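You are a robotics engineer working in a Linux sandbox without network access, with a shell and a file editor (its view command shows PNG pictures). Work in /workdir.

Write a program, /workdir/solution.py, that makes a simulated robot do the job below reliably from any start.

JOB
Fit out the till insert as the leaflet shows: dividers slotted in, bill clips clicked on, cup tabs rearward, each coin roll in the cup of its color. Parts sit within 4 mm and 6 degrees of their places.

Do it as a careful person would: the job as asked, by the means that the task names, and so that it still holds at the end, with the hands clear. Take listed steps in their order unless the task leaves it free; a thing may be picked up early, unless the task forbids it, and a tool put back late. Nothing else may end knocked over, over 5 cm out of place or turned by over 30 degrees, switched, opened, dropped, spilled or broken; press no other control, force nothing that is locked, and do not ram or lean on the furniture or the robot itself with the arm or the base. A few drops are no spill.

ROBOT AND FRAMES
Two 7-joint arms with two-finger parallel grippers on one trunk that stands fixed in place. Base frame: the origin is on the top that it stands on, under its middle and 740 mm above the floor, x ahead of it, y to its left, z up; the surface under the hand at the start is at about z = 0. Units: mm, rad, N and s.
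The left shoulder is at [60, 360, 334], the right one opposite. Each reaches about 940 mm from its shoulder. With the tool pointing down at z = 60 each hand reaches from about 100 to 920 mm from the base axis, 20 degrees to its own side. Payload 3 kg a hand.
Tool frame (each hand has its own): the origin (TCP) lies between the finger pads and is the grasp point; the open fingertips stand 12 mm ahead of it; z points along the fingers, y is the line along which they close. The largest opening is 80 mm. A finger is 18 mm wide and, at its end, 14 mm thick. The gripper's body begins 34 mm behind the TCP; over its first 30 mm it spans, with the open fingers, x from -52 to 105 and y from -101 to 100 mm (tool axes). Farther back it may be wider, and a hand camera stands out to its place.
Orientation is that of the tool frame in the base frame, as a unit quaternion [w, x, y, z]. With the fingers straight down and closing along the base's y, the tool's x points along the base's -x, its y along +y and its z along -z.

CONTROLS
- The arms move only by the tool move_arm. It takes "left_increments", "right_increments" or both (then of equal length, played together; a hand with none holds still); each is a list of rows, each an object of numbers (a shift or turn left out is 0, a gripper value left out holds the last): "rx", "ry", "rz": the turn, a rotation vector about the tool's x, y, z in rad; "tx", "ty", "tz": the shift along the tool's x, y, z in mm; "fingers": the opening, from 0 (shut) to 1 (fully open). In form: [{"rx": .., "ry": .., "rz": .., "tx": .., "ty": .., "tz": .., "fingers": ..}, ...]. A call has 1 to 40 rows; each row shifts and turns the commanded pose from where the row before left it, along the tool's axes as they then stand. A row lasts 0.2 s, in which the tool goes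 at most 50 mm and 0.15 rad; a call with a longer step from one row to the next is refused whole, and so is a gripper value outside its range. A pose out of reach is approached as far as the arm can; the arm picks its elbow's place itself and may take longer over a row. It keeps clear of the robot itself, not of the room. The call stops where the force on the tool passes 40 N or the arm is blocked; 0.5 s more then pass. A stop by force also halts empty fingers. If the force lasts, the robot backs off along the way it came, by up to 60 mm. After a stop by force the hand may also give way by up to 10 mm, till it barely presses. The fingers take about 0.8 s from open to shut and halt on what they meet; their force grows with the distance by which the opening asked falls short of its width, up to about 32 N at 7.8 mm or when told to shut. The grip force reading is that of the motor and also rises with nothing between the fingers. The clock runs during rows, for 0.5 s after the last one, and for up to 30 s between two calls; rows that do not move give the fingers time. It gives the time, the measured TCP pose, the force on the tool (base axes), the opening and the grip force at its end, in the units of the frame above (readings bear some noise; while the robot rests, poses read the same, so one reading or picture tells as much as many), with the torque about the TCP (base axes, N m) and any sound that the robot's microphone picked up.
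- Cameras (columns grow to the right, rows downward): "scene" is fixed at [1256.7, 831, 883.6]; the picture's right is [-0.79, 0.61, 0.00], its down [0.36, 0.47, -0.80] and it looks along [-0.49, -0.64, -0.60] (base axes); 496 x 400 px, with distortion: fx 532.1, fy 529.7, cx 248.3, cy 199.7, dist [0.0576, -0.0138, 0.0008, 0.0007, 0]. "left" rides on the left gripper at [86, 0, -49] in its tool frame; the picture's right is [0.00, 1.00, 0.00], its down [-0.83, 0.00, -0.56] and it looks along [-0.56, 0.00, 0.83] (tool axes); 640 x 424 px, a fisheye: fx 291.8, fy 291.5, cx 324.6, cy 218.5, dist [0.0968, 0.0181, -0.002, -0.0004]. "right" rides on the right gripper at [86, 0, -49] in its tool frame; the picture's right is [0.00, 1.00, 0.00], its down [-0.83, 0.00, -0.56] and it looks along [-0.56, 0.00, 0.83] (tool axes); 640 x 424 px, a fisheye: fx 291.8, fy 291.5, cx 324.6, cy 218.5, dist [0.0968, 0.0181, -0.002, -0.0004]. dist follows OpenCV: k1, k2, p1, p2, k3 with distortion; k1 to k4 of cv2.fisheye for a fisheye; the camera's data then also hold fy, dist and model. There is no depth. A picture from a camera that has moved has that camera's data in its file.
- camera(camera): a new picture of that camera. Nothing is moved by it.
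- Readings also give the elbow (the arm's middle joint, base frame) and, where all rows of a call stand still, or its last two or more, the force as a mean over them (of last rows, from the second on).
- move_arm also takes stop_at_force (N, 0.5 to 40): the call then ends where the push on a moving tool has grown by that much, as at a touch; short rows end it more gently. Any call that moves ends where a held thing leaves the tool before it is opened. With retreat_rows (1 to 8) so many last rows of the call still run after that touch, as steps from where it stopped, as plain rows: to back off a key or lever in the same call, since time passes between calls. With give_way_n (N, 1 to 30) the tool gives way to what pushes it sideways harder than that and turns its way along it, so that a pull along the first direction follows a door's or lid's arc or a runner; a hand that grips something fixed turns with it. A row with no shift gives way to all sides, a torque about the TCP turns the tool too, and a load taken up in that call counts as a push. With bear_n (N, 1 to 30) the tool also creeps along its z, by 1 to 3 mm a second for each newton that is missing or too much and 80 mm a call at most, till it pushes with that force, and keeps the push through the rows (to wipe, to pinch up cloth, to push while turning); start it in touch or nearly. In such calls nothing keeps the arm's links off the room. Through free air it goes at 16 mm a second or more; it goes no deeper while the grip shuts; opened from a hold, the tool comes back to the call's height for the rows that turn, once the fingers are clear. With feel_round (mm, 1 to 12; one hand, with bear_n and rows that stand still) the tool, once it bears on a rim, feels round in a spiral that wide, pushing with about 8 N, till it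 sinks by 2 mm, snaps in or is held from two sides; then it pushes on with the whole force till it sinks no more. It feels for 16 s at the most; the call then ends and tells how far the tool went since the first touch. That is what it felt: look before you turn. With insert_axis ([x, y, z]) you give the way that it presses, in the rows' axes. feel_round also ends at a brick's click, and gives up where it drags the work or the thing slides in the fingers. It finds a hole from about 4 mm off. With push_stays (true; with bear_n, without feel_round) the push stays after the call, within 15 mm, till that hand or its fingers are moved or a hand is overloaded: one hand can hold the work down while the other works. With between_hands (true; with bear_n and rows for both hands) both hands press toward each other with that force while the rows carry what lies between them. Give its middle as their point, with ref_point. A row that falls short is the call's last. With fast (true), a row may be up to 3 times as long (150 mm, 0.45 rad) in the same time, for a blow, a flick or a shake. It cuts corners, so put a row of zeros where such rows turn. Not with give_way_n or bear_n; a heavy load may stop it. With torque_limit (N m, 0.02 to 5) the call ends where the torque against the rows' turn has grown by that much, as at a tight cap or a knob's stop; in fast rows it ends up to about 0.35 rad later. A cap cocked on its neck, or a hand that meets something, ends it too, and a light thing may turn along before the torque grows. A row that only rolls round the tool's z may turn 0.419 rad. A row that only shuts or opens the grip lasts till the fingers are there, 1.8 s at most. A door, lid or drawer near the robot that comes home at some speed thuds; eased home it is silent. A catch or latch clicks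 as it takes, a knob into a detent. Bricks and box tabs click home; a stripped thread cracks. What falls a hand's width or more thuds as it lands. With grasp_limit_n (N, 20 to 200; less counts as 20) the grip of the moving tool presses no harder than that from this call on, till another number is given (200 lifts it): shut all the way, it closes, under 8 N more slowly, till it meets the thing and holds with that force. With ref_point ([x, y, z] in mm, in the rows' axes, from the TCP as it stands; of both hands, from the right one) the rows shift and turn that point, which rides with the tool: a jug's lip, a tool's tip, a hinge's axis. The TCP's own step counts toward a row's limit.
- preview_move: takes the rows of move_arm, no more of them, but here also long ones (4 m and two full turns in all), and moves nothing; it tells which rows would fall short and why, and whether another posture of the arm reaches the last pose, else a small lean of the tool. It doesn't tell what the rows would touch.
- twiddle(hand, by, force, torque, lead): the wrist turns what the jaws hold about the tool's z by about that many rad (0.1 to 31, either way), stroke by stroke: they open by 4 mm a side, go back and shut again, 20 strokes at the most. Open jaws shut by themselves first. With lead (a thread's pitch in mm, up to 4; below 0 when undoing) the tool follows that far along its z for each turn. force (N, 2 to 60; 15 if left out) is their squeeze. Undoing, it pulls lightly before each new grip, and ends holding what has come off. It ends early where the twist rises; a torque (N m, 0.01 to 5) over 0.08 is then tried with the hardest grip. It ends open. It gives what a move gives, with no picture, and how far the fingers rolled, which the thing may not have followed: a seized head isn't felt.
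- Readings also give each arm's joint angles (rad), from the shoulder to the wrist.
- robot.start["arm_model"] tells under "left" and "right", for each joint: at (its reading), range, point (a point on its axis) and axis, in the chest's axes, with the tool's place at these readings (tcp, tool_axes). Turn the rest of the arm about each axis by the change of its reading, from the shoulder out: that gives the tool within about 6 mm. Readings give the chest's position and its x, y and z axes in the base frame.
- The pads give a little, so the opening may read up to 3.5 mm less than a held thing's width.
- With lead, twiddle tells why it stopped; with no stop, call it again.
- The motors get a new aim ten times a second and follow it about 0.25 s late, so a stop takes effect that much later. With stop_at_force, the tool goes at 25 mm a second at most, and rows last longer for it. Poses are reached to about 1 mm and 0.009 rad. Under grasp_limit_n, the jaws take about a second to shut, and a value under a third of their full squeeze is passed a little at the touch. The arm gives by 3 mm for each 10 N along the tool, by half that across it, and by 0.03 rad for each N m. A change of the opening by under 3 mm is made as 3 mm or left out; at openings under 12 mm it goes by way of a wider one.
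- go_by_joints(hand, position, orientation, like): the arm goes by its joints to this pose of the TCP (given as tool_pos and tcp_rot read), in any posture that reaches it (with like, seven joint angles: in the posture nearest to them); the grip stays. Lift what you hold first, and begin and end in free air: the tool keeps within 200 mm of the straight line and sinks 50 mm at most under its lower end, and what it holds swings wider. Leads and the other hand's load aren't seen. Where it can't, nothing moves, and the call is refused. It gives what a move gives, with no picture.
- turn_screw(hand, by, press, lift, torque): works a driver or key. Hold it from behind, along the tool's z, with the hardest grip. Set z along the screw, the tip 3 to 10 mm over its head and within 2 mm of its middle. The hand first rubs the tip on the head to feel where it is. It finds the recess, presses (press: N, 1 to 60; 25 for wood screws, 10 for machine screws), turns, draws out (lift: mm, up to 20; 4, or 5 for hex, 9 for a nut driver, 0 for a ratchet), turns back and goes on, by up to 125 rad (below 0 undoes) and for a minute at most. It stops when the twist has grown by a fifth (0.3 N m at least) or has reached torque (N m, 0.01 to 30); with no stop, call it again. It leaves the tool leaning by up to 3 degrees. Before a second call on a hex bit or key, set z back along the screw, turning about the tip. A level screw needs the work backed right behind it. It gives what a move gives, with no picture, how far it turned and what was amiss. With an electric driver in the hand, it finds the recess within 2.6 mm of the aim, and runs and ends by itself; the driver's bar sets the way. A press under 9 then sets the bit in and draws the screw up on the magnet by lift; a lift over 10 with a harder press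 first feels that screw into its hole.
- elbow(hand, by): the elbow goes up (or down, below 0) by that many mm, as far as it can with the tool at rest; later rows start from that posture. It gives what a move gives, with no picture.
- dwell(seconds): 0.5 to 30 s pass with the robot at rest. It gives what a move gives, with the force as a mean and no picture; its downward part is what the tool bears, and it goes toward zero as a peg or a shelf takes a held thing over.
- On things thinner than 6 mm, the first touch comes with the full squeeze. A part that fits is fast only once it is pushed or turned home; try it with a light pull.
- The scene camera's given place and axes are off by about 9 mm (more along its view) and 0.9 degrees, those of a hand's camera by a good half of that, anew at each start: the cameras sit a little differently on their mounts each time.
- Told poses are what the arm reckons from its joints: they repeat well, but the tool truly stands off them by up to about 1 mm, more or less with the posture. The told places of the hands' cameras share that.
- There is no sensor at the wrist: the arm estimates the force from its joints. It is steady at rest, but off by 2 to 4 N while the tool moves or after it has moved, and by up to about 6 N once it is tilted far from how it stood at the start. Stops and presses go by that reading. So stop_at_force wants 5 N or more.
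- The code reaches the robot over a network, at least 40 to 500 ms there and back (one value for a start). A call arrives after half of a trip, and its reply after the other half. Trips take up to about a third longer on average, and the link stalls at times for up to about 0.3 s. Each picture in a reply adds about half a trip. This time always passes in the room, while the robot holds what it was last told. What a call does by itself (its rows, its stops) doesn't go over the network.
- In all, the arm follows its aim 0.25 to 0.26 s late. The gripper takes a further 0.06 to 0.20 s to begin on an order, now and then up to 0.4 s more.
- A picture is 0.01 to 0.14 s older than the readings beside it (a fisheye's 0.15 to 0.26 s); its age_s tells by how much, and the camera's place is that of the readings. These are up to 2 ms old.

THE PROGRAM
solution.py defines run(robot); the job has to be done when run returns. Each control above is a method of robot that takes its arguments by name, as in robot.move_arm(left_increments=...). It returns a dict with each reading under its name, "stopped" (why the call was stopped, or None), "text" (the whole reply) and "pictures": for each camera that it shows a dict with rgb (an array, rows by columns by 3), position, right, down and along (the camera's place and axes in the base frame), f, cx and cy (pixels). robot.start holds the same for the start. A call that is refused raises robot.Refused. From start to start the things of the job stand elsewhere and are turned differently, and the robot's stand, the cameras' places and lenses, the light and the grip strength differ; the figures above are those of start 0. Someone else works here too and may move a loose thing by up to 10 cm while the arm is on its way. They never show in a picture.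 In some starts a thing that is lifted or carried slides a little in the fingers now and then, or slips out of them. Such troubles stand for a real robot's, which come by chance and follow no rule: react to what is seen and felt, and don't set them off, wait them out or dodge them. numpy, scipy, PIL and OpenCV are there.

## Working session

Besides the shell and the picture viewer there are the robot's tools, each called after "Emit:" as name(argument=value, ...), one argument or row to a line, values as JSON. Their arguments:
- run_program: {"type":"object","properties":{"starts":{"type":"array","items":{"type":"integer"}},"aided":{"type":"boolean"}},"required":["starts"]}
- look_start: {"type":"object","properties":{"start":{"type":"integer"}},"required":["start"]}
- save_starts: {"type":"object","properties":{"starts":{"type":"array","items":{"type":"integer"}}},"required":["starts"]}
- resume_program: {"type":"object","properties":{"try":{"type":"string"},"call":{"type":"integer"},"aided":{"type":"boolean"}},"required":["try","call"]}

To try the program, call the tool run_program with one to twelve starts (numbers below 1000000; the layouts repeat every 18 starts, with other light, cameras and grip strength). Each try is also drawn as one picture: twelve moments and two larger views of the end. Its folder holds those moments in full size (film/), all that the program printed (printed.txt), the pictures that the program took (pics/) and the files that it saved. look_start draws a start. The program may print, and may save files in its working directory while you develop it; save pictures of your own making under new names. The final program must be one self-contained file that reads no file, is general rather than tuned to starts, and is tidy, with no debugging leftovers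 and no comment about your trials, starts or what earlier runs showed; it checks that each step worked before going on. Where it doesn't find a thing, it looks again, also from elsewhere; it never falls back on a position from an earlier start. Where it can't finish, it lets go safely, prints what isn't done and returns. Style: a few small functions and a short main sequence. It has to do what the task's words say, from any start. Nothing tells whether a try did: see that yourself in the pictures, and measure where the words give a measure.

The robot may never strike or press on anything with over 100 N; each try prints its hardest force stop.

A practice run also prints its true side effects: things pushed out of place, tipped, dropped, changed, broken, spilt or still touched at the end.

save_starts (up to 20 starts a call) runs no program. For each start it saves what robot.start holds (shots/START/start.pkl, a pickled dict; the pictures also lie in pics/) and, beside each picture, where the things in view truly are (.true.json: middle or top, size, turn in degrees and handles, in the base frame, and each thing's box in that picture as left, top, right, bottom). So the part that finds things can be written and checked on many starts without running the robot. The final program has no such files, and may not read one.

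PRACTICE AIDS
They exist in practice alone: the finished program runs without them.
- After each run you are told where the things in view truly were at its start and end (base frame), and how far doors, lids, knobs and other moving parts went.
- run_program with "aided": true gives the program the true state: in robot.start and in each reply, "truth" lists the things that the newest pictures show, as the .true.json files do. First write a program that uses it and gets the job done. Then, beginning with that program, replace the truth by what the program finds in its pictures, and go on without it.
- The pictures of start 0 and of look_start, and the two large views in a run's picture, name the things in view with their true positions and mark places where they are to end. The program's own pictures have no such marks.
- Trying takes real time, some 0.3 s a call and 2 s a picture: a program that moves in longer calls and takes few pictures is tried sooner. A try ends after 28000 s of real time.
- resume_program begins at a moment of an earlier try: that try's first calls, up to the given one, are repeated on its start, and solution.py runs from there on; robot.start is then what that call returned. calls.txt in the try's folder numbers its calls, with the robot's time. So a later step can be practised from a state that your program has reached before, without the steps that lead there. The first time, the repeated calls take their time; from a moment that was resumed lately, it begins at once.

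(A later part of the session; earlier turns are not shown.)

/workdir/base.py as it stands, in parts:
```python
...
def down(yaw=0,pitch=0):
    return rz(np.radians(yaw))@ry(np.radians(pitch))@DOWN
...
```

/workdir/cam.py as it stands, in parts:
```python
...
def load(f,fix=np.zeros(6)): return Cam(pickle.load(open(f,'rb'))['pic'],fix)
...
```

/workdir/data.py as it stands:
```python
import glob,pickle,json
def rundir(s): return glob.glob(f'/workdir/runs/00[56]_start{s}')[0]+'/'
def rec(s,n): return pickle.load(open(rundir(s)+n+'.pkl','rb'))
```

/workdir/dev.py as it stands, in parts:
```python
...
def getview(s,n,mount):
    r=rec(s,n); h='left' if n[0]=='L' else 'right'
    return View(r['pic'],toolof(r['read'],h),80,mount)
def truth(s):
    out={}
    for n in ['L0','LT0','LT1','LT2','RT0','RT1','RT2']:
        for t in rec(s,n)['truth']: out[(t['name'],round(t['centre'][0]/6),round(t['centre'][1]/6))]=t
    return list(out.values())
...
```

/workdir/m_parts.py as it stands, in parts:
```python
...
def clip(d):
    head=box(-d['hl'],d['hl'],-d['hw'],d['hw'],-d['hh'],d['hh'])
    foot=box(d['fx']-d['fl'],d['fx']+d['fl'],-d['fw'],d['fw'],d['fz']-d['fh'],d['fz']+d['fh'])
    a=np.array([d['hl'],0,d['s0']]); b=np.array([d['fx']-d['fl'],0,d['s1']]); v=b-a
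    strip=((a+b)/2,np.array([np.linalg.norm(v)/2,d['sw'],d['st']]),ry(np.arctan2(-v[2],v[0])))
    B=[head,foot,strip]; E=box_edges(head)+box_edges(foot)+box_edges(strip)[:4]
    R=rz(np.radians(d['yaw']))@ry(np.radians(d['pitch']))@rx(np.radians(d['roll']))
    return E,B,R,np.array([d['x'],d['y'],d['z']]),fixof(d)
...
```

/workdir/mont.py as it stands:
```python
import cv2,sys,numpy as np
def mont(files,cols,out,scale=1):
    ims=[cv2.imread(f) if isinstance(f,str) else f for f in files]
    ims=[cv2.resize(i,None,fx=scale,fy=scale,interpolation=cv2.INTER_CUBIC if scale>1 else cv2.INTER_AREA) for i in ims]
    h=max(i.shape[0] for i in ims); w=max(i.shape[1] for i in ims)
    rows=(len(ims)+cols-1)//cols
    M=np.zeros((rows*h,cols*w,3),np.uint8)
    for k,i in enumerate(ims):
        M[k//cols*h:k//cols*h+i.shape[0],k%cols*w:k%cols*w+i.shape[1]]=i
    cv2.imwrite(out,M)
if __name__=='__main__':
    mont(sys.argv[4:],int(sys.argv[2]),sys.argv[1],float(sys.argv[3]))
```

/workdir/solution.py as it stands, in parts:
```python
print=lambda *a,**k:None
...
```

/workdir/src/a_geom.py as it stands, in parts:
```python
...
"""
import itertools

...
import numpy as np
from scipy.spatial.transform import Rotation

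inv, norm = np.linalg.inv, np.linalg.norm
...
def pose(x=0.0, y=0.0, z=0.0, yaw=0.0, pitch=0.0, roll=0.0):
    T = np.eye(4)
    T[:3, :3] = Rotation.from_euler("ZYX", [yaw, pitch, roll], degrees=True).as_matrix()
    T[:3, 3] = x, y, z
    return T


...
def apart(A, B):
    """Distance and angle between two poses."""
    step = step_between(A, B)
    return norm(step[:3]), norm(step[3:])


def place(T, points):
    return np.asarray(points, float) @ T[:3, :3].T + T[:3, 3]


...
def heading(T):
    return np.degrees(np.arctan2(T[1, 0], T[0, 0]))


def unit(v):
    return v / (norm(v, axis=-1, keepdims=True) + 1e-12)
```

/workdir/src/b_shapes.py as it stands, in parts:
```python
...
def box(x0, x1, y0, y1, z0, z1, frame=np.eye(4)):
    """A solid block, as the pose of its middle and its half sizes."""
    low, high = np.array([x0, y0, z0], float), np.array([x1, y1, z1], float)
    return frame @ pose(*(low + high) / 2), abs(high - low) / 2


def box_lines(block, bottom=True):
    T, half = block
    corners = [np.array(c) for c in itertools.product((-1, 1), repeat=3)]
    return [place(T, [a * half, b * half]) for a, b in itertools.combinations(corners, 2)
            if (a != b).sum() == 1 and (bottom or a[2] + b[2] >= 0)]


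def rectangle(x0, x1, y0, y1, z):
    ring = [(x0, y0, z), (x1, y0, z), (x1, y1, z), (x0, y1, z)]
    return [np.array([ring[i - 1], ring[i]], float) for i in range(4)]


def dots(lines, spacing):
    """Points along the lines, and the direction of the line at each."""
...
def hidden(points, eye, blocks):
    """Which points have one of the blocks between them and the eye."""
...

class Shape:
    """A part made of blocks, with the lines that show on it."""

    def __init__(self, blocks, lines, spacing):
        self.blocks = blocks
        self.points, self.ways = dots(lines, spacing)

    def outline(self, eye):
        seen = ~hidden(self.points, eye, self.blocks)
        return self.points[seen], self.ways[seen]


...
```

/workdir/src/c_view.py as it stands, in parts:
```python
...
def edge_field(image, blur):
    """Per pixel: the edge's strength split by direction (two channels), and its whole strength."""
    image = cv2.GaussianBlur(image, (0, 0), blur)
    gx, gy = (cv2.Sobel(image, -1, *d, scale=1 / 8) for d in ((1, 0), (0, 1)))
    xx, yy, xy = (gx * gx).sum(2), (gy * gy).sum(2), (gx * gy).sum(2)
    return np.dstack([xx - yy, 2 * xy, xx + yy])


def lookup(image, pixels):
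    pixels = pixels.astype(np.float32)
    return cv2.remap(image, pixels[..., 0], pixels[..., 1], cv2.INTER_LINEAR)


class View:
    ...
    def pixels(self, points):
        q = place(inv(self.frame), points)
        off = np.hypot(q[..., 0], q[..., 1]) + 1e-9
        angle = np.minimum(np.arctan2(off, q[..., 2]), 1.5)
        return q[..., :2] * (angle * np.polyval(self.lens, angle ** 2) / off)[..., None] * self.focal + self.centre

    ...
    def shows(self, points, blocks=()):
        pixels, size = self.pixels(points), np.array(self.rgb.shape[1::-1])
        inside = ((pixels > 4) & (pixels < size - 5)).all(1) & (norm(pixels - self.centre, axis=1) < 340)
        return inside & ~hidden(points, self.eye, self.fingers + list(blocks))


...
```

View /workdir/v/a.png

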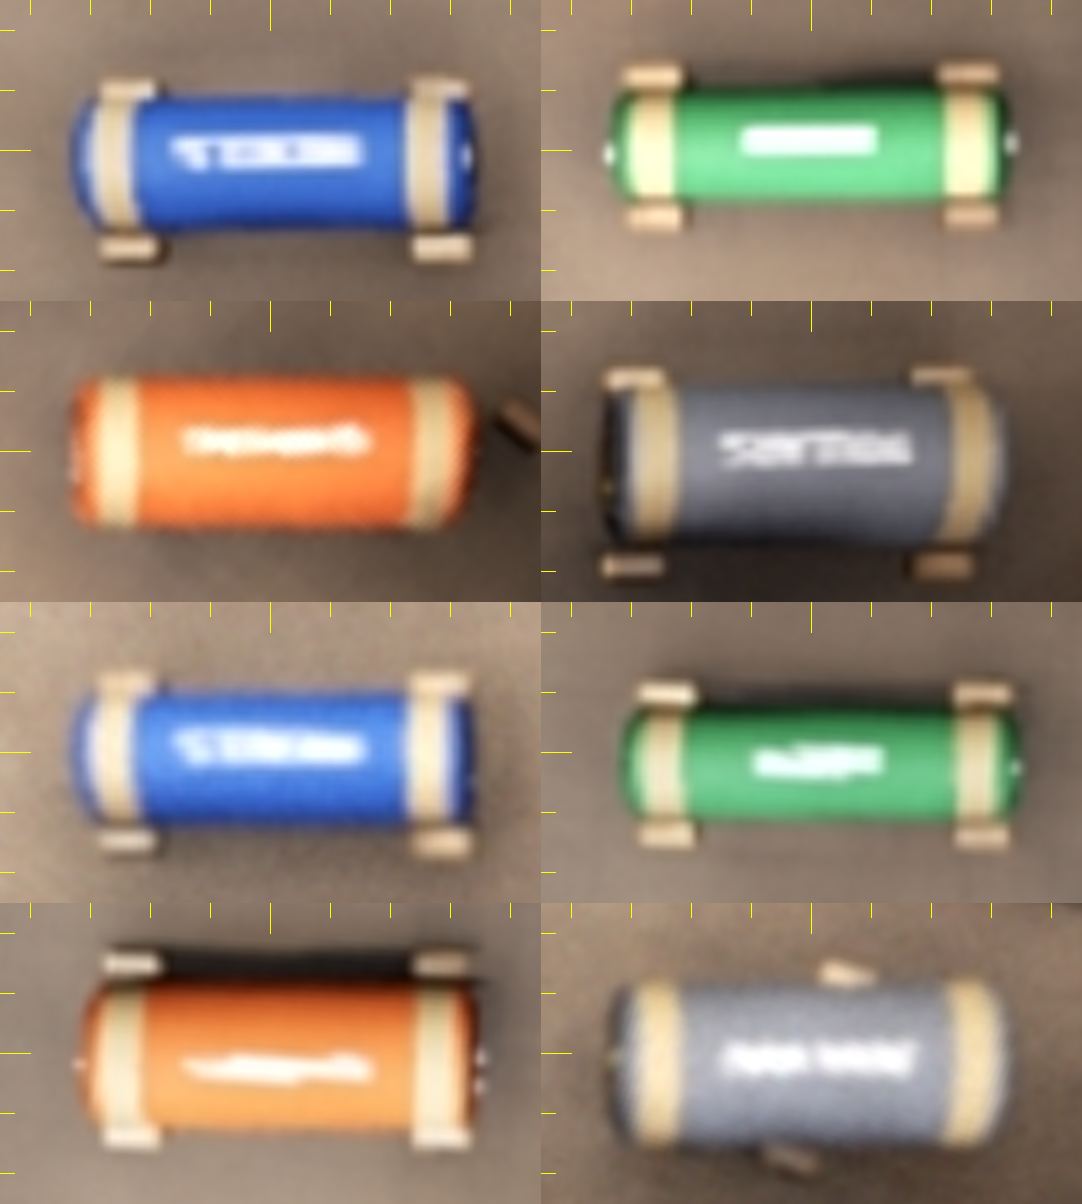

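View /workdir/v/b.png

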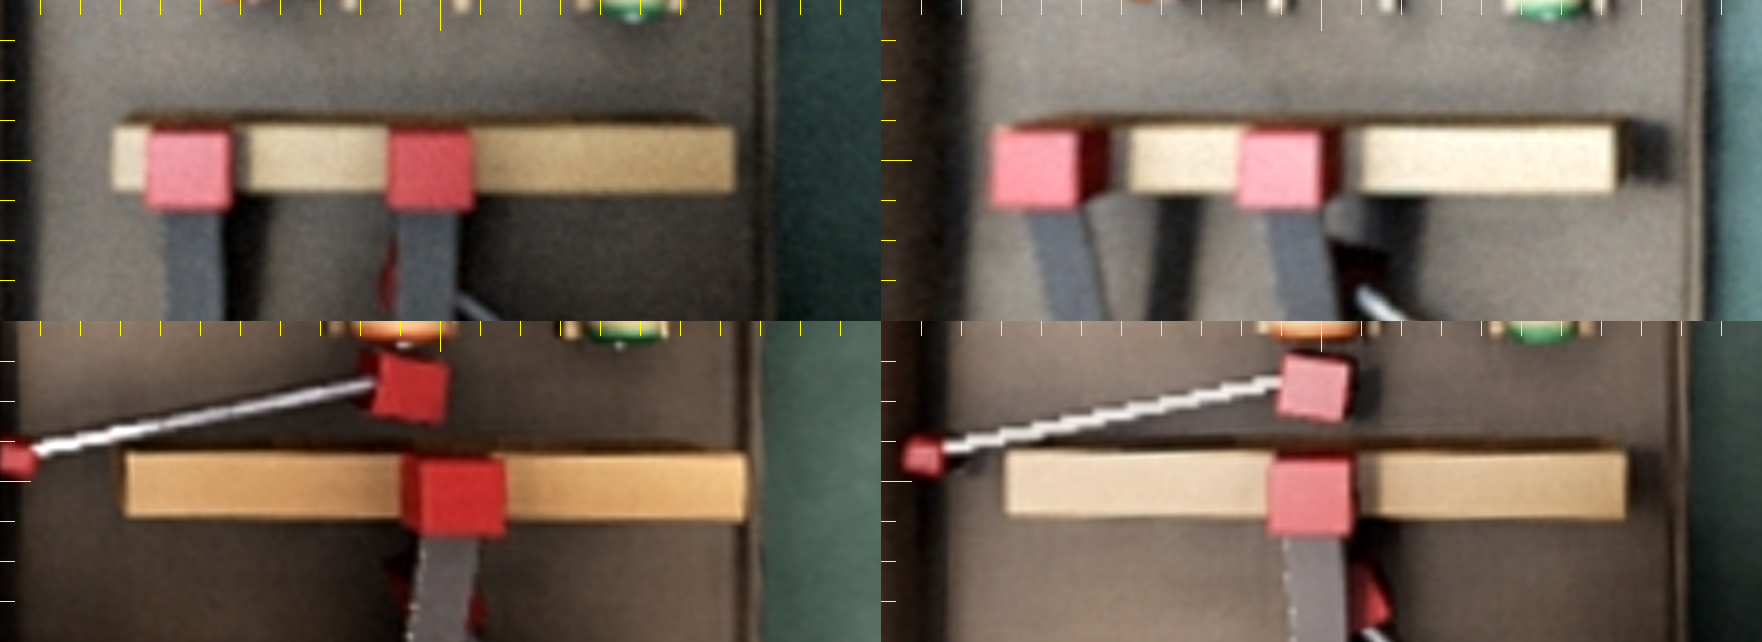

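```bash
cd /workdir && python3 - <<'EOF'
s=open('src/b_shapes.py').read()
a=s.index('class Shape:')
s=s[:a]+'''def lattice(xs, ys, zs):
    return np.array(list(itertools.product(xs, ys, zs)), float)


class Shape:
    """A part made of blocks, with the lines that show on it and the points where it has a known colour."""

    def __init__(self, blocks, lines, spacing, paint=()):
        self.blocks, self.paint = blocks, dict(paint)
        self.points, self.ways = dots(lines, spacing)

    def outline(self, eye):
        seen = ~hidden(self.points, eye, self.blocks)
        return self.points[seen], self.ways[seen]


class RollShape:
    """A coin roll along x, with a paper band near each end."""

    def __init__(self, colour):
        self.radius = r = DIAMETERS[colour] / 2
        self.blocks = [box(-33, 33, -r, r, -r, r)]
        self.paint = {colour: lattice((-16, -8, 0, 8, 16), (-0.6 * r, 0.6 * r), [0.5 * r]),
                      "tan": lattice((-26, 26), (-0.4 * r, 0, 0.4 * r), [0.9 * r])}

    def outline(self, eye):
        r, facing = self.radius, np.arctan2(eye[2], eye[1])
        reach = np.arccos(min(r / norm(eye[1:]), 1))
        sides = [np.array([[x, r * np.cos(a), r * np.sin(a)] for x in (-22, 22)])
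                 for a in (facing - reach, facing + reach)]
        turn = facing + reach * np.linspace(-0.75, 0.75, 7)
        rings = [np.c_[np.full(7, x), r * np.cos(turn), r * np.sin(turn)] for x in (-29.3, -22.3, 22.3, 29.3)]
        return dots(sides + [ring[i:i + 2] for ring in rings for i in range(6)], 2.5)


# Insert: origin on the table under its middle, x toward the cups.
WALL_TOP, FLOOR, INSIDE = 36.0, 5.0, 116.0
LEDGE_X, SLOT_X, CUP_X, STUD_X, FRONT_X = -123.7, 44.2, 95.0, -133.7, 138.5
SLOT_YS, STUD_YS = (-38.67, 38.67), (-77.33, 0.0, 77.33)
CUP_YS = {"blue": -87.0, "green": -29.0, "orange": 29.0, "grey": 87.0}
DIAMETERS = {"blue": 22.0, "green": 19.0, "orange": 25.0, "grey": 27.0}
# Clip: origin in the middle of its head, x toward its foot; the strip slopes down.
STRIP, FOOT = pose(9, 0, 0, pitch=20.1), pose(98.4, 0, -33.8)


def insert_shape():
    walls = [box(-143.5, LEDGE_X, -121, 121, 0, WALL_TOP), box(FRONT_X, 143.5, -121, 121, 0, WALL_TOP)]
    walls += [box(-143.5, 143.5, s * INSIDE, s * 121, 0, WALL_TOP) for s in (-1, 1)]
    lines = rectangle(-143.5, 143.5, -121, 121, WALL_TOP)
    for z in (FLOOR, WALL_TOP):
        lines += rectangle(LEDGE_X, FRONT_X, -INSIDE, INSIDE, z)
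    for y in CUP_YS.values():
        lines += rectangle(CUP_X - 12, CUP_X + 12, y - 16, y + 16, FLOOR + 0.2)
    patch = lattice((-6, 0, 6), (-9, 0, 9), [FLOOR])
    return Shape(walls, lines, 6, {c: patch + (CUP_X, CUP_YS[c], 0) for c in ("blue", "green", "orange")})


def divider_shape(length, rib_places=()):
    """Along x, origin under its middle; the ribs are on its +y face."""
    plate = box(-length / 2, length / 2, -2, 2, 0, 36)
    ribs = [box(x + s * 2.5, x + s * 5.6, 2, 7, 0, 33) for x in rib_places for s in (-1, 1)]
    ends = [line for line in box_lines(plate, False) if line[0, 0] == line[1, 0]]
    lines = box_lines(plate, False) + 2 * ends + sum((box_lines(rib, False) for rib in ribs), [])
    return Shape([plate] + ribs, lines, 4, {"white": lattice(np.linspace(-0.47, 0.47, 20) * length, [0], [36])})


def clip_shape():
    head, foot = box(-8.8, 8.8, -9.9, 9.9, -7.8, 7.8), box(-5.9, 5.9, -8.7, 8.7, -3.9, 3.9, FOOT)
    strip = box(0, 88.8, -7, 7, -1.5, 1.5, STRIP)
    along = [line for line in box_lines(strip) if norm(line[1] - line[0]) > 50]
    red = np.r_[lattice((-5, 4), (-6, 6), (-4, 4)), place(FOOT, lattice([1], (-5, -2, 2, 5), [0]))]
    return Shape([head, foot, strip], 2 * box_lines(head) + box_lines(foot) + along, 3.5, {"red": red})


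def cup_shape(colour):
    """Origin under its middle, tab at -x."""
    tab = box(-42, -37, -14.6, 14.6, 30, 54)
    walls = [box(-42, 42, s * 25, s * 28, 8, 30) for s in (-1, 1)]
    walls += [box(s * 39, s * 42, -28, 28, 8, 30) for s in (-1, 1)]
    lines = rectangle(-42, 42, -28, 28, 30) + rectangle(-39, 39, -25, 25, 30) + 2 * box_lines(tab, False)
    lines += [np.array([[-39, y, 15.2], [39, y, 15.2]]) for y in (-25, 25)]
    return Shape(walls + [tab], lines, 4, {colour: lattice(range(-30, 31, 15), (-21, -14, 14, 21), [26])})


def rail_shape():
    """The wooden bar that the clips rest on."""
    bar = box(-78, 78, -8, 8, 0, 31)
    return Shape([bar], box_lines(bar, False), 5, {"tan": lattice(range(-70, 71, 10), [0], [31])})


SHAPES = {"insert": insert_shape(), "long divider": divider_shape(231, SLOT_YS),
          "short divider": divider_shape(165), "clip": clip_shape(), "rail": rail_shape()}
SHAPES.update({f"{colour} cup": cup_shape(colour) for colour in CUP_YS})
SHAPES.update({f"{colour} roll": RollShape(colour) for colour in CUP_YS})


class Part:
    """A thing, where it is believed to be, and how well the pictures bore that out."""

    def __init__(self, name, at, score=0.0):
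        self.name, self.at, self.score = name, at, score
        self.kind, self.shape = name.split()[-1], SHAPES[name]

    def blocks(self):
        return [(self.at @ T, half) for T, half in self.shape.blocks]


'''
open('src/b_shapes.py','w').write(s)
EOF
cat > src/d_find.py <<'EOF'
# ---------------------------------------------------------------- finding parts

# Colours as (log red/green, log blue/green).
VIVID = {"blue": (-0.5, 0.6), "green": (-0.78, -0.44), "orange": (0.6, -0.52), "red": (0.85, 0.0)}
PALE = {"grey": (-0.06, 0.1), "tan": (0.1, -0.22), "white": (0.0, 0.0)}
CELL, REACH = 1.5, 330


def likeness(rgb, colour):
    """How much each pixel has that colour, from 0 to 1."""
    logs = np.log(rgb + 8)
    tint = logs[..., ::2] - logs[..., 1:2]
    if colour in PALE:
        return np.exp(-(norm(tint - PALE[colour], axis=-1) / 0.2) ** 2)
    u, w = VIVID[colour]
    along, aside = tint @ (u, w) / (u * u + w * w), tint @ (-w, u) / (u * u + w * w)
    return np.clip((along - 0.3) / 0.3, 0, 1) * np.exp(-(aside / (0.4 * np.maximum(along, 0.1))) ** 2)


def paint_match(views, shape, at, blocks=()):
    """How well the worst of the shape's colours shows at this pose."""
    worst = 1.0
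    for colour, points in shape.paint.items():
        points = place(at, points)
        seen = [likeness(lookup(v.rgb, v.pixels(points)[None])[0], colour)[v.shows(points, blocks)] for v in views]
        worst = min(worst, np.concatenate(seen + [[0.5]]).mean())
    return worst


def examine(views, name, at, spread, blocks=()):
    """The part fitted near this pose, scored by its lines and its colours."""
    at, lines = fit(views, SHAPES[name], at, spread, blocks=blocks)
    return Part(name, at, lines * min(1.0, 0.2 + 1.3 * paint_match(views, SHAPES[name], at, blocks)))


def from_above(views, centre, height, measure):
    """The views' mean of a measure, laid out on a level plane: x down the rows, y along them."""
    steps = np.arange(-REACH, REACH, CELL)
    points = lattice(steps + centre[0], steps + centre[1], [height])
    total, count = 0, 0.3
    for view in views:
        seen = view.shows(points).reshape(len(steps), -1, 1)
        top = lookup(view.rgb, view.pixels(points).reshape(len(steps), -1, 2))
        total, count = total + seen * np.atleast_3d(measure(top, view)), count + seen
    return cv2.GaussianBlur((total / count).astype(np.float32), (0, 0), 0.8).reshape(total.shape)


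def edge_ways(top, view):
    field = edge_field(np.sqrt(top + 10), 0.7)
    return field[..., :2] / (field[..., 2:] + 2 * view.faint)


def scan(views, shape, rest, centre):
    """The likeliest poses of a shape that rests so, tried at every place and turn near the centre."""
    points, ways = shape.outline(place(inv(rest), (0, 0, 1e4)))
    points, ways = place(rest, points), ways @ rest[:3, :3].T
    level = np.percentile(points[:, 2], 65)
    keep = (abs(points[:, 2] - level) < 12) & (abs(ways[:, 2]) < 0.7)
    points, ways = points[keep], np.arctan2(ways[keep, 1], ways[keep, 0])
    layers = list(from_above(views, centre, level, edge_ways).transpose(2, 0, 1))
    paint = [place(rest, spots) for spots in shape.paint.values()]
    for colour, spots in zip(shape.paint, paint):
        layers.append(from_above(views, centre, spots[0, 2], lambda top, _: likeness(top, colour))[..., 0])
    size, spectra, peaks = len(layers[0]), fft.rfft2(np.array(layers)), []
    for yaw in np.arange(-180, 180, 230 / norm(points[:, :2], axis=1).max()):
        double = 2 * (ways + np.radians(yaw))
        weights = [np.cos(double), -np.sin(double)] + [0.5 / len(paint)] * len(paint)
        stencils = np.zeros((len(layers), size, size), np.float32)
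        for stencil, spots, weight in zip(stencils, [points, points] + paint, weights):
            cells = np.rint(-place(pose(yaw=yaw), spots)[:, :2] / CELL).astype(int)
            np.add.at(stencil, tuple(cells.T), weight / len(spots))
        merit = fft.irfft2((fft.rfft2(stencils) * spectra).sum(0))
        for _ in range(4):
            i, j = np.unravel_index(merit.argmax(), merit.shape)
            peaks.append((merit[i, j], pose(*(np.array([i, j]) * CELL - REACH + centre[:2]), 0, yaw) @ rest))
            merit[max(i - 10, 0):i + 10, max(j - 10, 0):j + 10] = -1
    best = []
    for _, at in sorted(peaks, key=lambda peak: -peak[0])[:60]:
        if not any(np.all(np.less(apart(at, other), (15, 25))) for other in best):
            best.append(at)
    return best[:8]


def clip_guesses(views, centre):
    """Poses of clips that join two red spots a clip's length apart."""
    steps = np.arange(-REACH, REACH, 3.0)
    points = lattice(steps + centre[0], steps + centre[1], np.arange(5, 62, 4))
    total, count = 0, 0
    for view in views:
        seen, red = view.shows(points), cv2.GaussianBlur(likeness(view.rgb, "red"), (0, 0), 3.5)
        found = lookup(red, view.pixels(points).reshape(len(steps), -1, 2)).ravel()
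        total, count = total + seen * np.log(found + 0.03), count + seen
    redness, spots = np.exp(total / np.maximum(count, 1)) * (count > 1), []
    while redness.max() > 0.15 and len(spots) < 10:
        spots.append(points[redness.argmax()])
        redness[norm((points - spots[-1]) * (1, 1, 0.6), axis=1) < 17] = 0
    guesses, axis = [], unit(FOOT[:3, 3])
    for head, foot in itertools.permutations(spots, 2):
        if abs(norm(foot - head) - norm(FOOT[:3, 3])) < 12:
            way = unit(foot - head)
            for roll in (0, 90, 180, 270):
                along = pose(*(head + foot) / 2, np.degrees(np.arctan2(way[1], way[0])), -np.degrees(np.arcsin(way[2])), roll)
                guesses.append(along @ pose(pitch=np.degrees(np.arcsin(axis[2]))) @ pose(*-FOOT[:3, 3] / 2))
    return guesses


def middle(part):
    return np.mean([T[:3, 3] for T, _ in part.blocks()], 0)


def search(views, name, centre):
    """All places near the centre where the views show such a part, the best first."""
    shape = SHAPES[name]
    if name == "clip":
        guesses, spread = clip_guesses(views, centre), [3, 3, 4, 5, 5, 5]
    else:
        height = 0 if name == "insert" else 4 + getattr(shape, "radius", 0)
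        guesses, spread = scan(views, shape, pose(z=height), centre), [3, 3, 3, 2, 2, 2]
    found = []
    for part in sorted((examine(views, name, at, spread) for at in guesses), key=lambda part: -part.score):
        if all(norm(middle(part) - middle(other)) > 20 for other in found):
            found.append(part)
    return found


EOF
python3 - <<'EOF'
s=open('/workdir/src/a_geom.py').read()
s=s.replace("from scipy.spatial","from scipy import fft\nfrom scipy.spatial")
open('/workdir/src/a_geom.py','w').write(s)
s=open('/workdir/src/b_shapes.py').read()
s=s.replace("return np.array(list(itertools.product(xs, ys, zs)), float)",'return np.stack(np.meshgrid(xs, ys, zs, indexing="ij"), -1).reshape(-1, 3).astype(float)')
open('/workdir/src/b_shapes.py','w').write(s)
EOF
cat > t_det.py <<'EOF'
from dev import *
from multiprocessing import Pool
M=pickle.load(open('mounts.pkl','rb'))
COL={'nickel':'blue','dime':'green','quarter':'orange','dollar':'grey'}
def myname(t):
    n=t['name'].split()
    return COL[n[0]]+' '+n[1] if n[0] in COL else {'till insert':'insert','bill clip':'clip'}.get(t['name'],t['name'])
def centre_of(p):
    off={'cup':(0,0,27),'divider':(0,2.5 if p.name[0]=='l' else 0,18),'clip':(47.7,0,-15),'insert':(0,0,22)}.get(p.kind,(0,0,0))
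    return place(p.at,off)
def job(a):
    s,name=a; T=[t for t in truth(s) if myname(t)==name]
    h='L' if name=='rail' or T[0]['centre'][1]>50 else 'R'
    if name=='insert': V=[getview(s,'L0',np.eye(4))]; c=np.array([520,0])
    else: V=[getview(s,h+'T%d'%k,M[s,h][0]) for k in range(3)]; c=np.array([540,330 if h=='L' else -290])
    t0=time.time(); F=search(V,name,c); dt=time.time()-t0
    line=f'{s} {name:13s} {dt:.1f}s '
    for p in F[:len(T)+1+(name=='rail')]:
        if not T: line+=f' | {p.score:.2f} {p.at[:3,3].round()}'; continue
        t=min(T,key=lambda t:norm(centre_of(p)-t['centre'])); d=centre_of(p)-t['centre']
        dy=(heading(p.at)-t['yaw']+(0 if p.kind=='divider' else 90)+180)%360-180
        if p.kind=='roll' or name=='short divider': dy=(dy+90)%180-90
        line+=f' | {p.score:.2f} '+(f"{d.round(1)} y{dy:.0f} t{np.degrees(np.arccos(p.at[2,2])):.0f}/{t['tilt']}" if norm(d)<15 else f'FALSE{p.at[:2,3].round()}')
    return line
if __name__=='__main__':
    cv2.setNumThreads(1)
    names=sys.argv[1].split(','); S=eval(sys.argv[2]) if len(sys.argv)>2 else range(18,36)
    with Pool(2) as P:
        for l in P.imap(job,[(s,n) for n in names for s in S]): print(l,flush=True)
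EOF
python3 t_det.py "insert,long divider,short divider,clip,grey cup,green cup,grey roll,green roll,rail" "[28,35]"
```

```text
28 insert        2.8s  | 0.63 [ 1.   2.9 -5.8] y0 t1/0 | 0.12 FALSE[556. 230.]
35 insert        2.8s  | 0.75 [ 1.6  0.9 -3.9] y-1 t1/0 | 0.11 FALSE[524.  26.]
28 long divider  2.2s  | 0.67 [-0.  -0.9  0. ] y-0 t1/0 | 0.61 FALSE[560. 141.]
35 long divider  2.3s  | 0.70 [0.6 1.  0.9] y-0 t0/0 | 0.51 FALSE[482. 164.]
28 short divider 1.9s  | 0.72 [ 0.8 -2.3 -1.5] y-0 t1/0 | 0.70 [ 0.1 -2.3 -1.5] y0 t1/0 | 0.62 FALSE[438. 285.]
35 short divider 2.0s  | 0.78 [1.7 1.6 0.9] y-0 t0/0 | 0.73 [0.7 1.5 0.3] y-1 t0/0 | 0.65 FALSE[445. 317.]
28 clip          5.9s  | 0.63 [ 1.  -1.2  1.2] y-0 t2/0 | 0.63 [-0.6 -1.4  0.9] y0 t1/0 | 0.30 FALSE[582. 238.] | 0.13 FALSE[683. 238.]
35 clip          6.7s  | 0.65 [0.8 1.1 0.4] y89 t92/90 | 0.62 [1.3 1.7 1.6] y-1 t1/0 | 0.48 FALSE[587. 390.] | 0.40 [ 1.6  1.6 -0.6] y90 t93/90
28 grey cup      2.0s  | 0.76 [ 0.2 -0.5 -0.5] y0 t0/0 | 0.21 FALSE[ 445. -122.]
35 grey cup      1.9s  | 0.77 [-0.9 -0.3  0.3] y-0 t1/0 | 0.27 FALSE[424. -50.]
28 green cup     1.9s  | 0.72 [ 0.6 -0.5 -1.1] y0 t0/0 | 0.43 FALSE[ 613. -426.]
35 green cup     1.8s  | 0.70 [-0.8  0.1 -0.4] y0 t1/0 | 0.44 FALSE[ 611. -325.]
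28 grey roll     2.2s  | 0.58 [ 1.  -0.2 -1.5] y0 t1/0 | 0.31 FALSE[ 613. -380.]
35 grey roll     2.3s  | 0.41 [-0.7  0.   0.3] y-0 t0/0 | 0.27 FALSE[ 483. -239.]
28 green roll    2.2s  | 0.48 [ 0.3 -3.1  0.4] y-1 t0/0 | 0.13 FALSE[420. 152.]
35 green roll    2.1s  | 0.55 [1.2 2.8 3. ] y-1 t0/0 | 0.12 FALSE[424. 248.]
28 rail          1.8s  | 0.62 [592. 190.   7.] | 0.55 [581. 295.   3.]
35 rail          1.8s  | 0.66 [590. 388.   4.] | 0.61 [435. 308.   9.]
```

```bash
cd /workdir && python3 - <<'EOF'
s=open('src/b_shapes.py').read()
s=s.replace("self.blocks, self.paint = blocks, dict(paint)","self.blocks, self.paint = blocks, paint").replace("def __init__(self, blocks, lines, spacing, paint=()):","def __init__(self, blocks, lines, spacing, paint):")
s=s.replace('''{colour: lattice((-16, -8, 0, 8, 16), (-0.6 * r, 0.6 * r), [0.5 * r]),
                      "tan": lattice((-26, 26), (-0.4 * r, 0, 0.4 * r), [0.9 * r])}''','''[(colour, lattice((-16, -8, 0, 8, 16), (-0.6 * r, 0.6 * r), [0.5 * r]))]
        self.paint += [("tan", lattice([x], (-0.4 * r, 0, 0.4 * r), [0.9 * r])) for x in (-26, 26)]''')
s=s.replace('''{c: patch + (CUP_X, CUP_YS[c], 0) for c in ("blue", "green", "orange")}''','''[(c, patch + (CUP_X, y, 0)) for c, y in CUP_YS.items()]''')
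s=s.replace('''    return Shape([plate] + ribs, lines, 4, {"white": lattice(np.linspace(-0.47, 0.47, 20) * length, [0], [36])})''','''    top, end = lattice(np.linspace(-0.48, 0.48, 24) * length, [0], [36]), lattice((5, 8, 11, 14), [0], [0])
    paint = [("bright", top), ("bright", top[:4]), ("bright", top[-4:])]
    paint += [("dim", s * end + (s * length / 2, 0, 36)) for s in (-1, 1)]
    return Shape([plate] + ribs, lines, 4, paint)''')
s=s.replace('''    red = np.r_[lattice((-5, 4), (-6, 6), (-4, 4)), place(FOOT, lattice([1], (-5, -2, 2, 5), [0]))]
    return Shape([head, foot, strip], 2 * box_lines(head) + box_lines(foot) + along, 3.5, {"red": red})''','''    paint = [("red", lattice((-5, 4), (-6, 6), (-4, 4))), ("red", place(FOOT, lattice([1], (-5, -2, 2, 5), [0])))]
    return Shape([head, foot, strip], 2 * box_lines(head) + box_lines(foot) + along, 3.5, paint)''')
s=s.replace("{colour: lattice(range(-30, 31, 15), (-21, -14, 14, 21), [26])}","[(colour, lattice(range(-30, 31, 15), (-21, -14, 14, 21), [26]))]")
s=s.replace('''{"tan": lattice(range(-70, 71, 10), [0], [31])}''','''[("tan", lattice(range(-70, 71, 10), (-4, 4), [31]))]''')
s=s.replace('''def lattice(''','''def gap(points, blocks):
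    """The least distance from any of the points to any of the blocks; below 0 inside one."""
    least = np.inf
    for T, half in blocks:
        out = abs((points - T[:3, 3]) @ T[:3, :3]) - half
        least = min(least, (norm(np.maximum(out, 0), axis=1) + np.minimum(out.max(1), 0)).min())
    return least


def lattice(''')
open('src/b_shapes.py','w').write(s)

s=open('src/d_find.py').read()
a=s.index('def likeness'); b=s.index('def examine')
s=s[:a]+'''@functools.lru_cache(32)
def likeness(view, colour):
    """How much each pixel of the view has that colour, from 0 to 1."""
    logs = np.log(cv2.GaussianBlur(view.rgb, (0, 0), 0.6) + 8)
    tint, light = logs[..., ::2] - logs[..., 1:2], logs.min(2)
    if colour in ("bright", "dim"):
        bright = np.clip((light - cv2.GaussianBlur(light, (0, 0), 6) - 0.08) / 0.25, 0, 1)
        return bright if colour == "bright" else 1 - bright
    if colour in PALE:
        return np.exp(-(norm(tint - np.float32(PALE[colour]), axis=-1) / 0.2) ** 2)
    u, w = VIVID[colour]
    along, aside = (tint @ np.float32(way) / (u * u + w * w) for way in ((u, w), (-w, u)))
    return np.clip((along - 0.3) / 0.3, 0, 1) * np.exp(-(aside / (0.4 * np.maximum(along, 0.1))) ** 2)


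def paint_match(views, shape, at, blocks=()):
    """How well the worst of the shape's colours shows at this pose."""
    worst = 1.0
    for colour, points in shape.paint:
        points = place(at, points)
        seen = [lookup(likeness(v, colour), v.pixels(points)[None])[0, v.shows(points, blocks)] for v in views]
        worst = min(worst, np.concatenate(seen + [[0.5]]).mean())
    return worst


'''+s[b:]
s=s.replace(', "white": (0.0, 0.0)','')
a=s.index('def from_above'); b=s.index('def clip_guesses')
s=s[:a]+'''def from_above(views, centre, height, colour):
    """The views laid out on a level plane, x down the rows: edges by direction (two layers), and the colour."""
    steps = np.arange(-REACH, REACH, CELL)
    points = lattice(steps + centre[0], steps + centre[1], [height])
    total, count = 0, 0.3
    for view in views:
        pixels = view.pixels(points).reshape(len(steps), -1, 2)
        seen = view.shows(points).reshape(len(steps), -1, 1)
        edges = edge_field(lookup(view.soft, pixels), 0.7)
        layers = np.dstack([edges[..., :2] / (edges[..., 2:] + 2 * view.faint), lookup(likeness(view, colour), pixels)])
        total, count = total + seen * layers, count + seen
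    return cv2.GaussianBlur(np.float32(total / count), (0, 0), 0.8).transpose(2, 0, 1)


def scan(views, shape, rest, centre):
    """The likeliest poses of a shape that rests so, tried at every place and turn near the centre."""
    points, ways = shape.outline(place(inv(rest), (0, 0, 1e4)))
    points, ways = place(rest, points), ways @ rest[:3, :3].T
    colour, spots = shape.paint[0][0], place(rest, shape.paint[0][1])
    level = np.percentile(points[:, 2], 65)
    keep = (abs(points[:, 2] - level) < 12) & (abs(ways[:, 2]) < 0.7)
    points, ways = points[keep], np.arctan2(ways[keep, 1], ways[keep, 0])
    layers = from_above(views, centre, level, colour)
    spectra, peaks = fft.rfft2(layers), []
    for yaw in np.arange(-180, 180, 230 / norm(points[:, :2], axis=1).max()):
        double, stencils = 2 * (ways + np.radians(yaw)), np.zeros(layers.shape, np.float32)
        for stencil, where, weight in zip(stencils, (points, points, spots), (-np.cos(2 * 0 + double) * -1, -np.sin(double), 0.4)):
            cells = np.rint(-place(pose(yaw=yaw), where)[:, :2] / CELL).astype(int)
            np.add.at(stencil, tuple(cells.T), weight / len(where))
        merit = fft.irfft2((fft.rfft2(stencils) * spectra).sum(0))
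        for _ in range(4):
            i, j = np.unravel_index(merit.argmax(), merit.shape)
            peaks.append((merit[i, j], pose(*(np.array([i, j]) * CELL - REACH + centre[:2]), 0, yaw) @ rest))
            merit[max(i - 12, 0):i + 12, max(j - 12, 0):j + 12] = -1
    best = []
    for _, at in sorted(peaks, key=lambda peak: -peak[0])[:80]:
        if not any(np.all(np.less(apart(at, other), (15, 25))) for other in best):
            best.append(at)
    return best[:12]


'''.replace("-np.cos(2 * 0 + double) * -1","np.cos(double)")+s[b:]
s=s.replace('likeness(view.rgb, "red")','likeness(view, "red")')
a=s.index('def middle')
s=s[:a]+'''def overlap(part, others):
    return gap(np.array([T[:3, 3] for T, _ in part.blocks()]), blocks_of(others)) < 1


def blocks_of(parts):
    return [block for part in parts for block in part.blocks()]


def search(views, name, centre, known=()):
    """The places near the centre where the views show such a part, the best first."""
    shape = SHAPES[name]
    if name == "clip":
        guesses, spread = clip_guesses(views, centre), [3, 3, 4, 5, 5, 5]
    else:
        height = 0 if name == "insert" else 4 + getattr(shape, "radius", 0)
        guesses, spread = scan(views, shape, pose(z=height), centre), [3, 3, 3, 2, 2, 2]
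    found = []
    for part in sorted((examine(views, name, at, spread) for at in guesses), key=lambda part: -part.score):
        if not overlap(part, found + list(known)):
            found.append(part)
    return found


'''
open('src/d_find.py','w').write(s)
s=open('src/a_geom.py').read()
s=s.replace("import itertools","import functools\nimport itertools")
open('src/a_geom.py','w').write(s)
EOF
python3 t_det.py "insert,long divider,short divider,clip" | cut -c1-200
```

```text
18 insert        1.8s  | 0.63 [-3.1 -9.7  4.3] y1 t2/0 | 0.22 [ 6.7 10.7  1.6] y-12 t1/0
19 insert        1.9s  | 0.51 [ 3.8 10.1  1.4] y-1 t2/0 | 0.11 FALSE[520.  56.]
20 insert        1.8s  | 0.73 [-10.   -1.1  -4.9] y-0 t1/0 | 0.07 FALSE[ 639. -270.]
21 insert        2.2s  | 0.71 [-7.3  1.4  1.4] y1 t0/0 | 0.11 FALSE[518. -24.]
22 insert        1.8s  | 0.34 [-9.2  4.   3.3] y-4 t2/0 | 0.12 FALSE[527. 299.]
23 insert        2.4s  | 0.69 [-2.2 -0.  12.2] y-1 t1/0 | 0.14 FALSE[524.  51.]
24 insert        2.5s  | 0.46 [-9.8  0.4  0.1] y-0 t1/0 | 0.09 FALSE[472. 292.]
25 insert        2.4s  | 0.63 [-1.8 -0.8  3.6] y-1 t1/0 | 0.10 FALSE[531. 247.]
26 insert        2.1s  | 0.72 [ 0.2 -4.7 -5.1] y1 t1/0 | 0.13 FALSE[550. 321.]
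27 insert        2.3s  | 0.74 [ 1.5 -0.9 -2.4] y-0 t1/0 | 0.14 FALSE[524.  77.]
28 insert        2.2s  | 0.46 FALSE[527. -13.] | 0.11 FALSE[526. 230.]
29 insert        1.9s  | 0.72 [-0.2 -0.2 -1.4] y1 t0/0 | 0.11 FALSE[521.  75.]
30 insert        2.2s  | 0.75 [-1.7 -5.6  5.1] y-0 t1/0 | 0.18 FALSE[532. -37.]
31 insert        2.0s  | 0.71 [-5.9 -5.   2.5] y-0 t0/0 | 0.10 FALSE[524. 232.]
32 insert        2.3s  | 0.68 [ 0.8 -2.2 -0.7] y-0 t0/0 | 0.10 FALSE[532. 322.]
33 insert        2.1s  | 0.75 [-7.   4.4  1.2] y-0 t1/0 | 0.15 FALSE[517.  76.]
34 insert        2.2s  | 0.49 [ 3.4 13.9 -3.4] y-1 t2/0 | 0.11 FALSE[488.  59.]
35 insert        2.3s  | 0.75 [ 1.6  0.9 -3.9] y-1 t1/0 | 0.12 [-13.   -4.   -0.2] y8 t1/0
18 long divider  2.4s  | 0.52 [ 0.4 -3.6  1.4] y0 t0/0 | 0.49 FALSE[530. 123.]
19 long divider  2.4s  | 0.64 [0.4 1.7 1.2] y-0 t1/0 | 0.13 FALSE[510. 172.]
20 long divider  2.4s  | 0.62 [0.  2.2 0.6] y0 t0/0 | 0.14 FALSE[515. 189.]
21 long divider  2.5s  | 0.71 [-0.3 -0.9  1. ] y-0 t2/0 | 0.45 FALSE[492. 131.]
22 long divider  2.3s  | 0.56 [-1.3 -1.5  1.2] y0 t0/0 | 0.13 FALSE[473. 166.]
23 long divider  2.5s  | 0.74 [-1.2 -2.   0.3] y-0 t0/0 | 0.28 FALSE[555. 224.]
24 long divider  2.5s  | 0.60 [-2.7  0.6  1.3] y0 t2/0 | 0.44 FALSE[478. 186.]
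25 long divider  2.5s  | 0.56 [0.  0.  0.6] y0 t1/0 | 0.32 FALSE[530. 136.]
26 long divider  2.3s  | 0.54 [ 0.9 -1.1  0.2] y-0 t0/0 | 0.33 FALSE[482. 174.]
27 long divider  2.5s  | 0.70 [1.9 0.5 0.1] y0 t0/0 | 0.11 FALSE[542. 173.]
28 long divider  2.4s  | 0.67 [-0.  -0.9  0. ] y-0 t1/0 | 0.44 FALSE[561. 140.]
29 long divider  2.4s  | 0.71 [ 0.3 -1.2  0.4] y1 t0/0 | 0.13 FALSE[480. 168.]
30 long divider  2.3s  | 0.67 [2.  0.8 0.7] y0 t0/0 | 0.34 FALSE[558. 119.]
31 long divider  2.3s  | 0.69 [ 2.4 -0.4  0.5] y1 t0/0 | 0.35 FALSE[539. 119.]
32 long divider  2.4s  | 0.68 [ 0.7 -0.8  0.5] y0 t0/0 | 0.13 FALSE[492. 183.]
33 long divider  2.5s  | 0.69 [0.6 0.2 1.3] y0 t0/0 | 0.13 FALSE[485. 167.]
34 long divider  2.6s  | 0.52 [ 0.3 -2.   0.9] y0 t0/0 | 0.23 FALSE[540. 224.]
35 long divider  2.5s  | 0.70 [0.7 1.1 0.9] y-0 t0/0 | 0.13 FALSE[482. 164.]
18 short divider 1.9s  | 0.77 [ 0.1 -2.8  0.1] y0 t1/0 | 0.59 [ 0.9 -2.5  0.6] y-0 t1/0 | 0.15 FALSE[416. 214.]
19 short divider 1.9s  | 0.68 [ 0.7  0.7 -0.2] y0 t2/0 | 0.67 [ 1.1  1.1 -0.2] y-0 t1/0 | 0.16 FALSE[418. 309.]
20 short divider 1.9s  | 0.73 [0.1 1.8 0.7] y0 t1/0 | 0.67 [0.3 1.6 0.6] y-0 t1/0 | 0.16 FALSE[450. 385.]
21 short divider 1.9s  | 0.79 [-0.1 -2.2 -0.6] y-0 t1/0 | 0.67 [ 0.4 -2.4 -0.7] y-0 t1/0 | 0.17 FALSE[364. 273.]
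22 short divider 1.8s  | 0.80 [-0.7 -2.  -0.3] y0 t1/0 | 0.75 [-0.9 -2.1 -0.6] y-0 t0/0 | 0.16 FALSE[414. 306.]
23 short divider 1.8s  | 0.78 [-1.3 -1.6  1.1] y-0 t0/0 | 0.76 [-0.7 -2.   0.6] y-0 t1/0 | 0.17 FALSE[432. 303.]
24 short divider 1.8s  | 0.76 [-3.1 -0.1  0.2] y0 t1/0 | 0.71 [-3.7  0.3  0.8] y0 t1/0 | 0.17 FALSE[358. 332.]
25 short divider 2.0s  | 0.71 [ 0.3 -2.  -1.1] y0 t1/0 | 0.62 [ 0.1 -2.6 -0.5] y0 t1/0 | 0.15 FALSE[416. 288.]
26 short divider 1.7s  | 0.77 [ 1.4 -1.9 -0.1] y-0 t1/0 | 0.70 [ 1.3 -1.5 -0.1] y-0 t1/0 | 0.16 FALSE[431. 368.]
27 short divider 1.8s  | 0.78 [1.5 0.4 0.1] y0 t1/0 | 0.76 [ 0.9 -0.2 -0.1] y0 t2/0 | 0.17 FALSE[411. 345.]
28 short divider 1.8s  | 0.70 [ 0.1 -2.3 -1.5] y0 t1/0 | 0.66 [ 0.8 -2.2 -1.4] y-1 t0/0 | 0.16 FALSE[438. 284.]
29 short divider 1.8s  | 0.76 [ 0.5 -0.3  0.3] y1 t1/0 | 0.71 [ 0.7 -2.4 -0.4] y1 t2/0 | 0.17 FALSE[430. 329.]
30 short divider 1.8s  | 0.82 [ 1.8  0.8 -0.1] y-0 t1/0 | 0.45 [ 1.9  0.8 -0.2] y0 t1/0 | 0.16 FALSE[439. 199.]
31 short divider 1.8s  | 0.77 [ 3.  -0.1  0.7] y0 t1/0 | 0.40 [ 2.7 -0.9 -0.2] y-0 t1/0 | 0.16 FALSE[418. 197.]
32 short divider 1.8s  | 0.71 [ 1.4 -0.5  0.4] y-0 t0/0 | 0.69 [ 0.8 -0.6  0.3] y-0 t1/0 | 0.17 FALSE[448. 398.]
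33 short divider 1.8s  | 0.79 [1.1 0.4 1.1] y0 t0/0 | 0.74 [ 1.2 -0.   0.4] y0 t2/0 | 0.17 FALSE[439. 327.]
34 short divider 1.8s  | 0.79 [ 0.5 -2.5  0.1] y0 t1/0 | 0.76 [-0.2 -2.7 -0.4] y0 t1/0 | 0.17 FALSE[421. 305.]
35 short divider 1.7s  | 0.78 [1.7 1.6 0.9] y-0 t0/0 | 0.73 [0.7 1.5 0.3] y-1 t0/0 | 0.16 FALSE[445. 317.]
18 clip          6.5s  | 0.69 [-0.5 -2.2  1.7] y-0 t1/0 | 0.67 [-0.3 -2.7  1. ] y0 t1/0 | 0.66 [-1.7 -2.7  1.7] y0 t19/19 | 0.44 [-4.7 -2.5  7.6] y3 t3/19
19 clip          7.9s  | 0.63 [0.3 1.4 2.3] y0 t15/15 | 0.62 [1.  1.7 0.2] y90 t92/90 | 0.59 [-0.5  1.9  1.8] y89 t89/90 | 0.33 [6.5 5.4 0.9] y103 t30/90
20 clip          7.5s  | 0.68 [-0.3  0.8  1.6] y-0 t1/0 | 0.60 [-0.2  0.4  2.6] y-0 t2/0 | 0.59 [1.  1.1 1.3] y-1 t3/0 | 0.14 FALSE[599. 401.]
21 clip          5.9s  | 0.62 [ 0.5 -1.3 -0.8] y90 t89/90 | 0.60 [-1.1 -0.7 -0.9] y85 t92/89 | 0.47 [-0.1 -0.7  1.9] y-2 t3/0 | 0.24 FALSE[616. 230.]
22 clip          5.7s  | 0.72 [-1.1 -1.8 -0.2] y-0 t0/0 | 0.67 [-1.5 -1.6  0.4] y-1 t2/0 | 0.67 [-0.2 -1.1 -1. ] y-89 t93/90 | 0.42 [-5.6 -7.3  7.2] y-103 t89/90
23 clip          5.5s  | 0.73 [-1.2 -1.4  1.1] y-0 t1/0 | 0.65 [-0.6 -1.6 -0. ] y90 t87/90 | 0.64 [-1.2 -1.4  0.8] y-1 t2/0 | 0.25 [2.3 2.5 8. ] y-110 t13/90
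24 clip          7.0s  | 0.62 [-2.   0.3 -0.4] y88 t89/90 | 0.61 [-3.6  2.  -0.2] y90 t80/90 | 0.58 [-2.8 -0.7 -0.7] y90 t93/90 | 0.32 FALSE[670. 397.]
25 clip          7.1s  | 0.62 [ 2.1 -0.9  1.2] y2 t3/0 | 0.60 [-0.3 -1.1  0.7] y90 t88/90 | 0.60 [ 0.2 -1.1 -0.3] y89 t87/90 | 0.34 FALSE[618. 260.]
26 clip          8.0s  | 0.70 [ 0.9 -1.6  1.8] y0 t1/0 | 0.66 [ 1.6 -1.7  1.2] y-1 t3/0 | 0.62 [ 0.7 -1.7  0.7] y-1 t2/0 | 0.23 [ 3.  -5.6 -2.3] y-22 t90/0
27 clip          8.5s  | 0.69 [1.6 0.3 0.9] y0 t1/0 | 0.67 [ 2.   1.2 -0.4] y90 t85/90 | 0.57 [ 2.4  0.9 -0.1] y90 t91/90 | 0.46 FALSE[564. 402.]
28 clip          5.1s  | 0.65 [-1.4 -1.3  1.9] y0 t2/0 | 0.63 [-0.6 -1.4  0.9] y0 t1/0 | 0.22 [1.  6.1 5.6] y153 t100/0 | 0.05 FALSE[597. 231.]
29 clip          8.1s  | 0.72 [-0.6 -0.9  1. ] y0 t1/0 | 0.64 [-0.4 -1.   1. ] y0 t2/0 | 0.51 [-0.6  0.1  0.7] y91 t92/90 | 0.31 [ 2.3 -3.   9.5] y70 t17/90
30 clip          6.5s  | 0.73 [0.3 0.5 0.6] y-0 t20/19 | 0.67 [ 2.5  1.3 -0. ] y1 t0/0 | 0.65 [1.6 1.6 0.6] y0 t1/0 | 0.32 [0.4 7.1 8. ] y-22 t86/0
31 clip          8.3s  | 0.70 [3.2 0.1 0.9] y0 t2/0 | 0.58 [ 2.7 -0.1  0.9] y1 t1/0 | 0.15 FALSE[559. 339.] | 0.14 FALSE[560. 275.]
32 clip          8.8s  | 0.66 [ 0.8 -0.4  1.3] y-0 t0/0 | 0.64 [ 0.3 -1.2  0.9] y-1 t2/0 | 0.48 FALSE[589. 446.] | 0.32 [-0.6 -1.1  0. ] y51 t93/90
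33 clip          8.1s  | 0.66 [-0.6 -0.3  1.5] y-0 t2/0 | 0.65 [1.6 0.6 1.5] y-0 t3/0 | 0.65 [-0.2  0.4  1.5] y0 t1/0 | 0.41 FALSE[591. 434.]
34 clip          9.2s  | 0.71 [ 0.5 -1.8  0.3] y-0 t1/0 | 0.62 [ 0.6 -1.8  0.5] y-0 t1/0 | 0.29 FALSE[561. 322.] | 0.25 FALSE[599. 418.]
35 clip          6.1s  | 0.65 [0.8 1.1 0.4] y89 t92/90 | 0.62 [1.3 1.7 1.6] y-1 t1/0 | 0.40 [ 1.6  1.6 -0.6] y90 t93/90 | 0.30 FALSE[589. 284.]
```

```bash
cd /workdir && python3 t_det.py "blue cup,green cup,orange cup,grey cup,blue roll,green roll,orange roll,grey roll" > det2.txt; python3 - <<'EOF'
import re,collections
D=collections.defaultdict(list)
for l in open('/workdir/det2.txt'):
    p=l.strip().split('|'); name=' '.join(p[0].split()[1:3])
    s1=float(p[1].split()[0]); s2=float(p[2].split()[0]) if len(p)>2 else 0
    bad='FALSE' in p[1]
    if not bad:
        m=re.search(r'\[(.*)\] y(\S+) t(\d+)/(\d+)',p[1]); d=[float(x) for x in m.group(1).split()]
        bad=max(map(abs,d))>3.8 or abs(float(m.group(2)))>2 or abs(int(m.group(3))-int(m.group(4)))>4
    D[name].append((s1,s2))
    if bad or s1-s2<.15: print(l.strip())
for k,v in D.items(): print(k,'true min %.2f'%min(a for a,b in v),'false max %.2f'%max(b for a,b in v))
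EOF
```

```text
21 green roll    1.4s  | 0.52 [-0.  -1.7  1.6] y4 t0/0 | 0.10 FALSE[419. 216.]
35 orange roll   1.3s  | 0.62 [1.  0.9 1.4] y-3 t0/0 | 0.29 FALSE[587. 334.]
18 grey roll     1.2s  | 0.56 [ 1.2 -1.1 -0.2] y-3 t1/0 | 0.13 FALSE[ 462. -346.]
23 grey roll     1.4s  | 0.44 [ 1.  -3.8 -1.4] y-5 t0/0 | 0.26 FALSE[ 584. -283.]
24 grey roll     1.3s  | 0.55 [ 0.9 -1.  -1.4] y0 t0/14 | 0.15 FALSE[ 438. -262.]
26 grey roll     1.3s  | 0.49 [ 1.6  0.7 -0.7] y0 t0/5 | 0.19 FALSE[ 471. -151.]
31 grey roll     1.3s  | 0.44 [-11.8  -0.8   2.2] y3 t0/0 | 0.14 FALSE[ 479. -347.]
blue cup true min 0.66 false max 0.22
green cup true min 0.69 false max 0.17
orange cup true min 0.70 false max 0.32
grey cup true min 0.72 false max 0.40
blue roll true min 0.42 false max 0.15
green roll true min 0.48 false max 0.29
orange roll true min 0.49 false max 0.36
grey roll true min 0.38 false max 0.26
```

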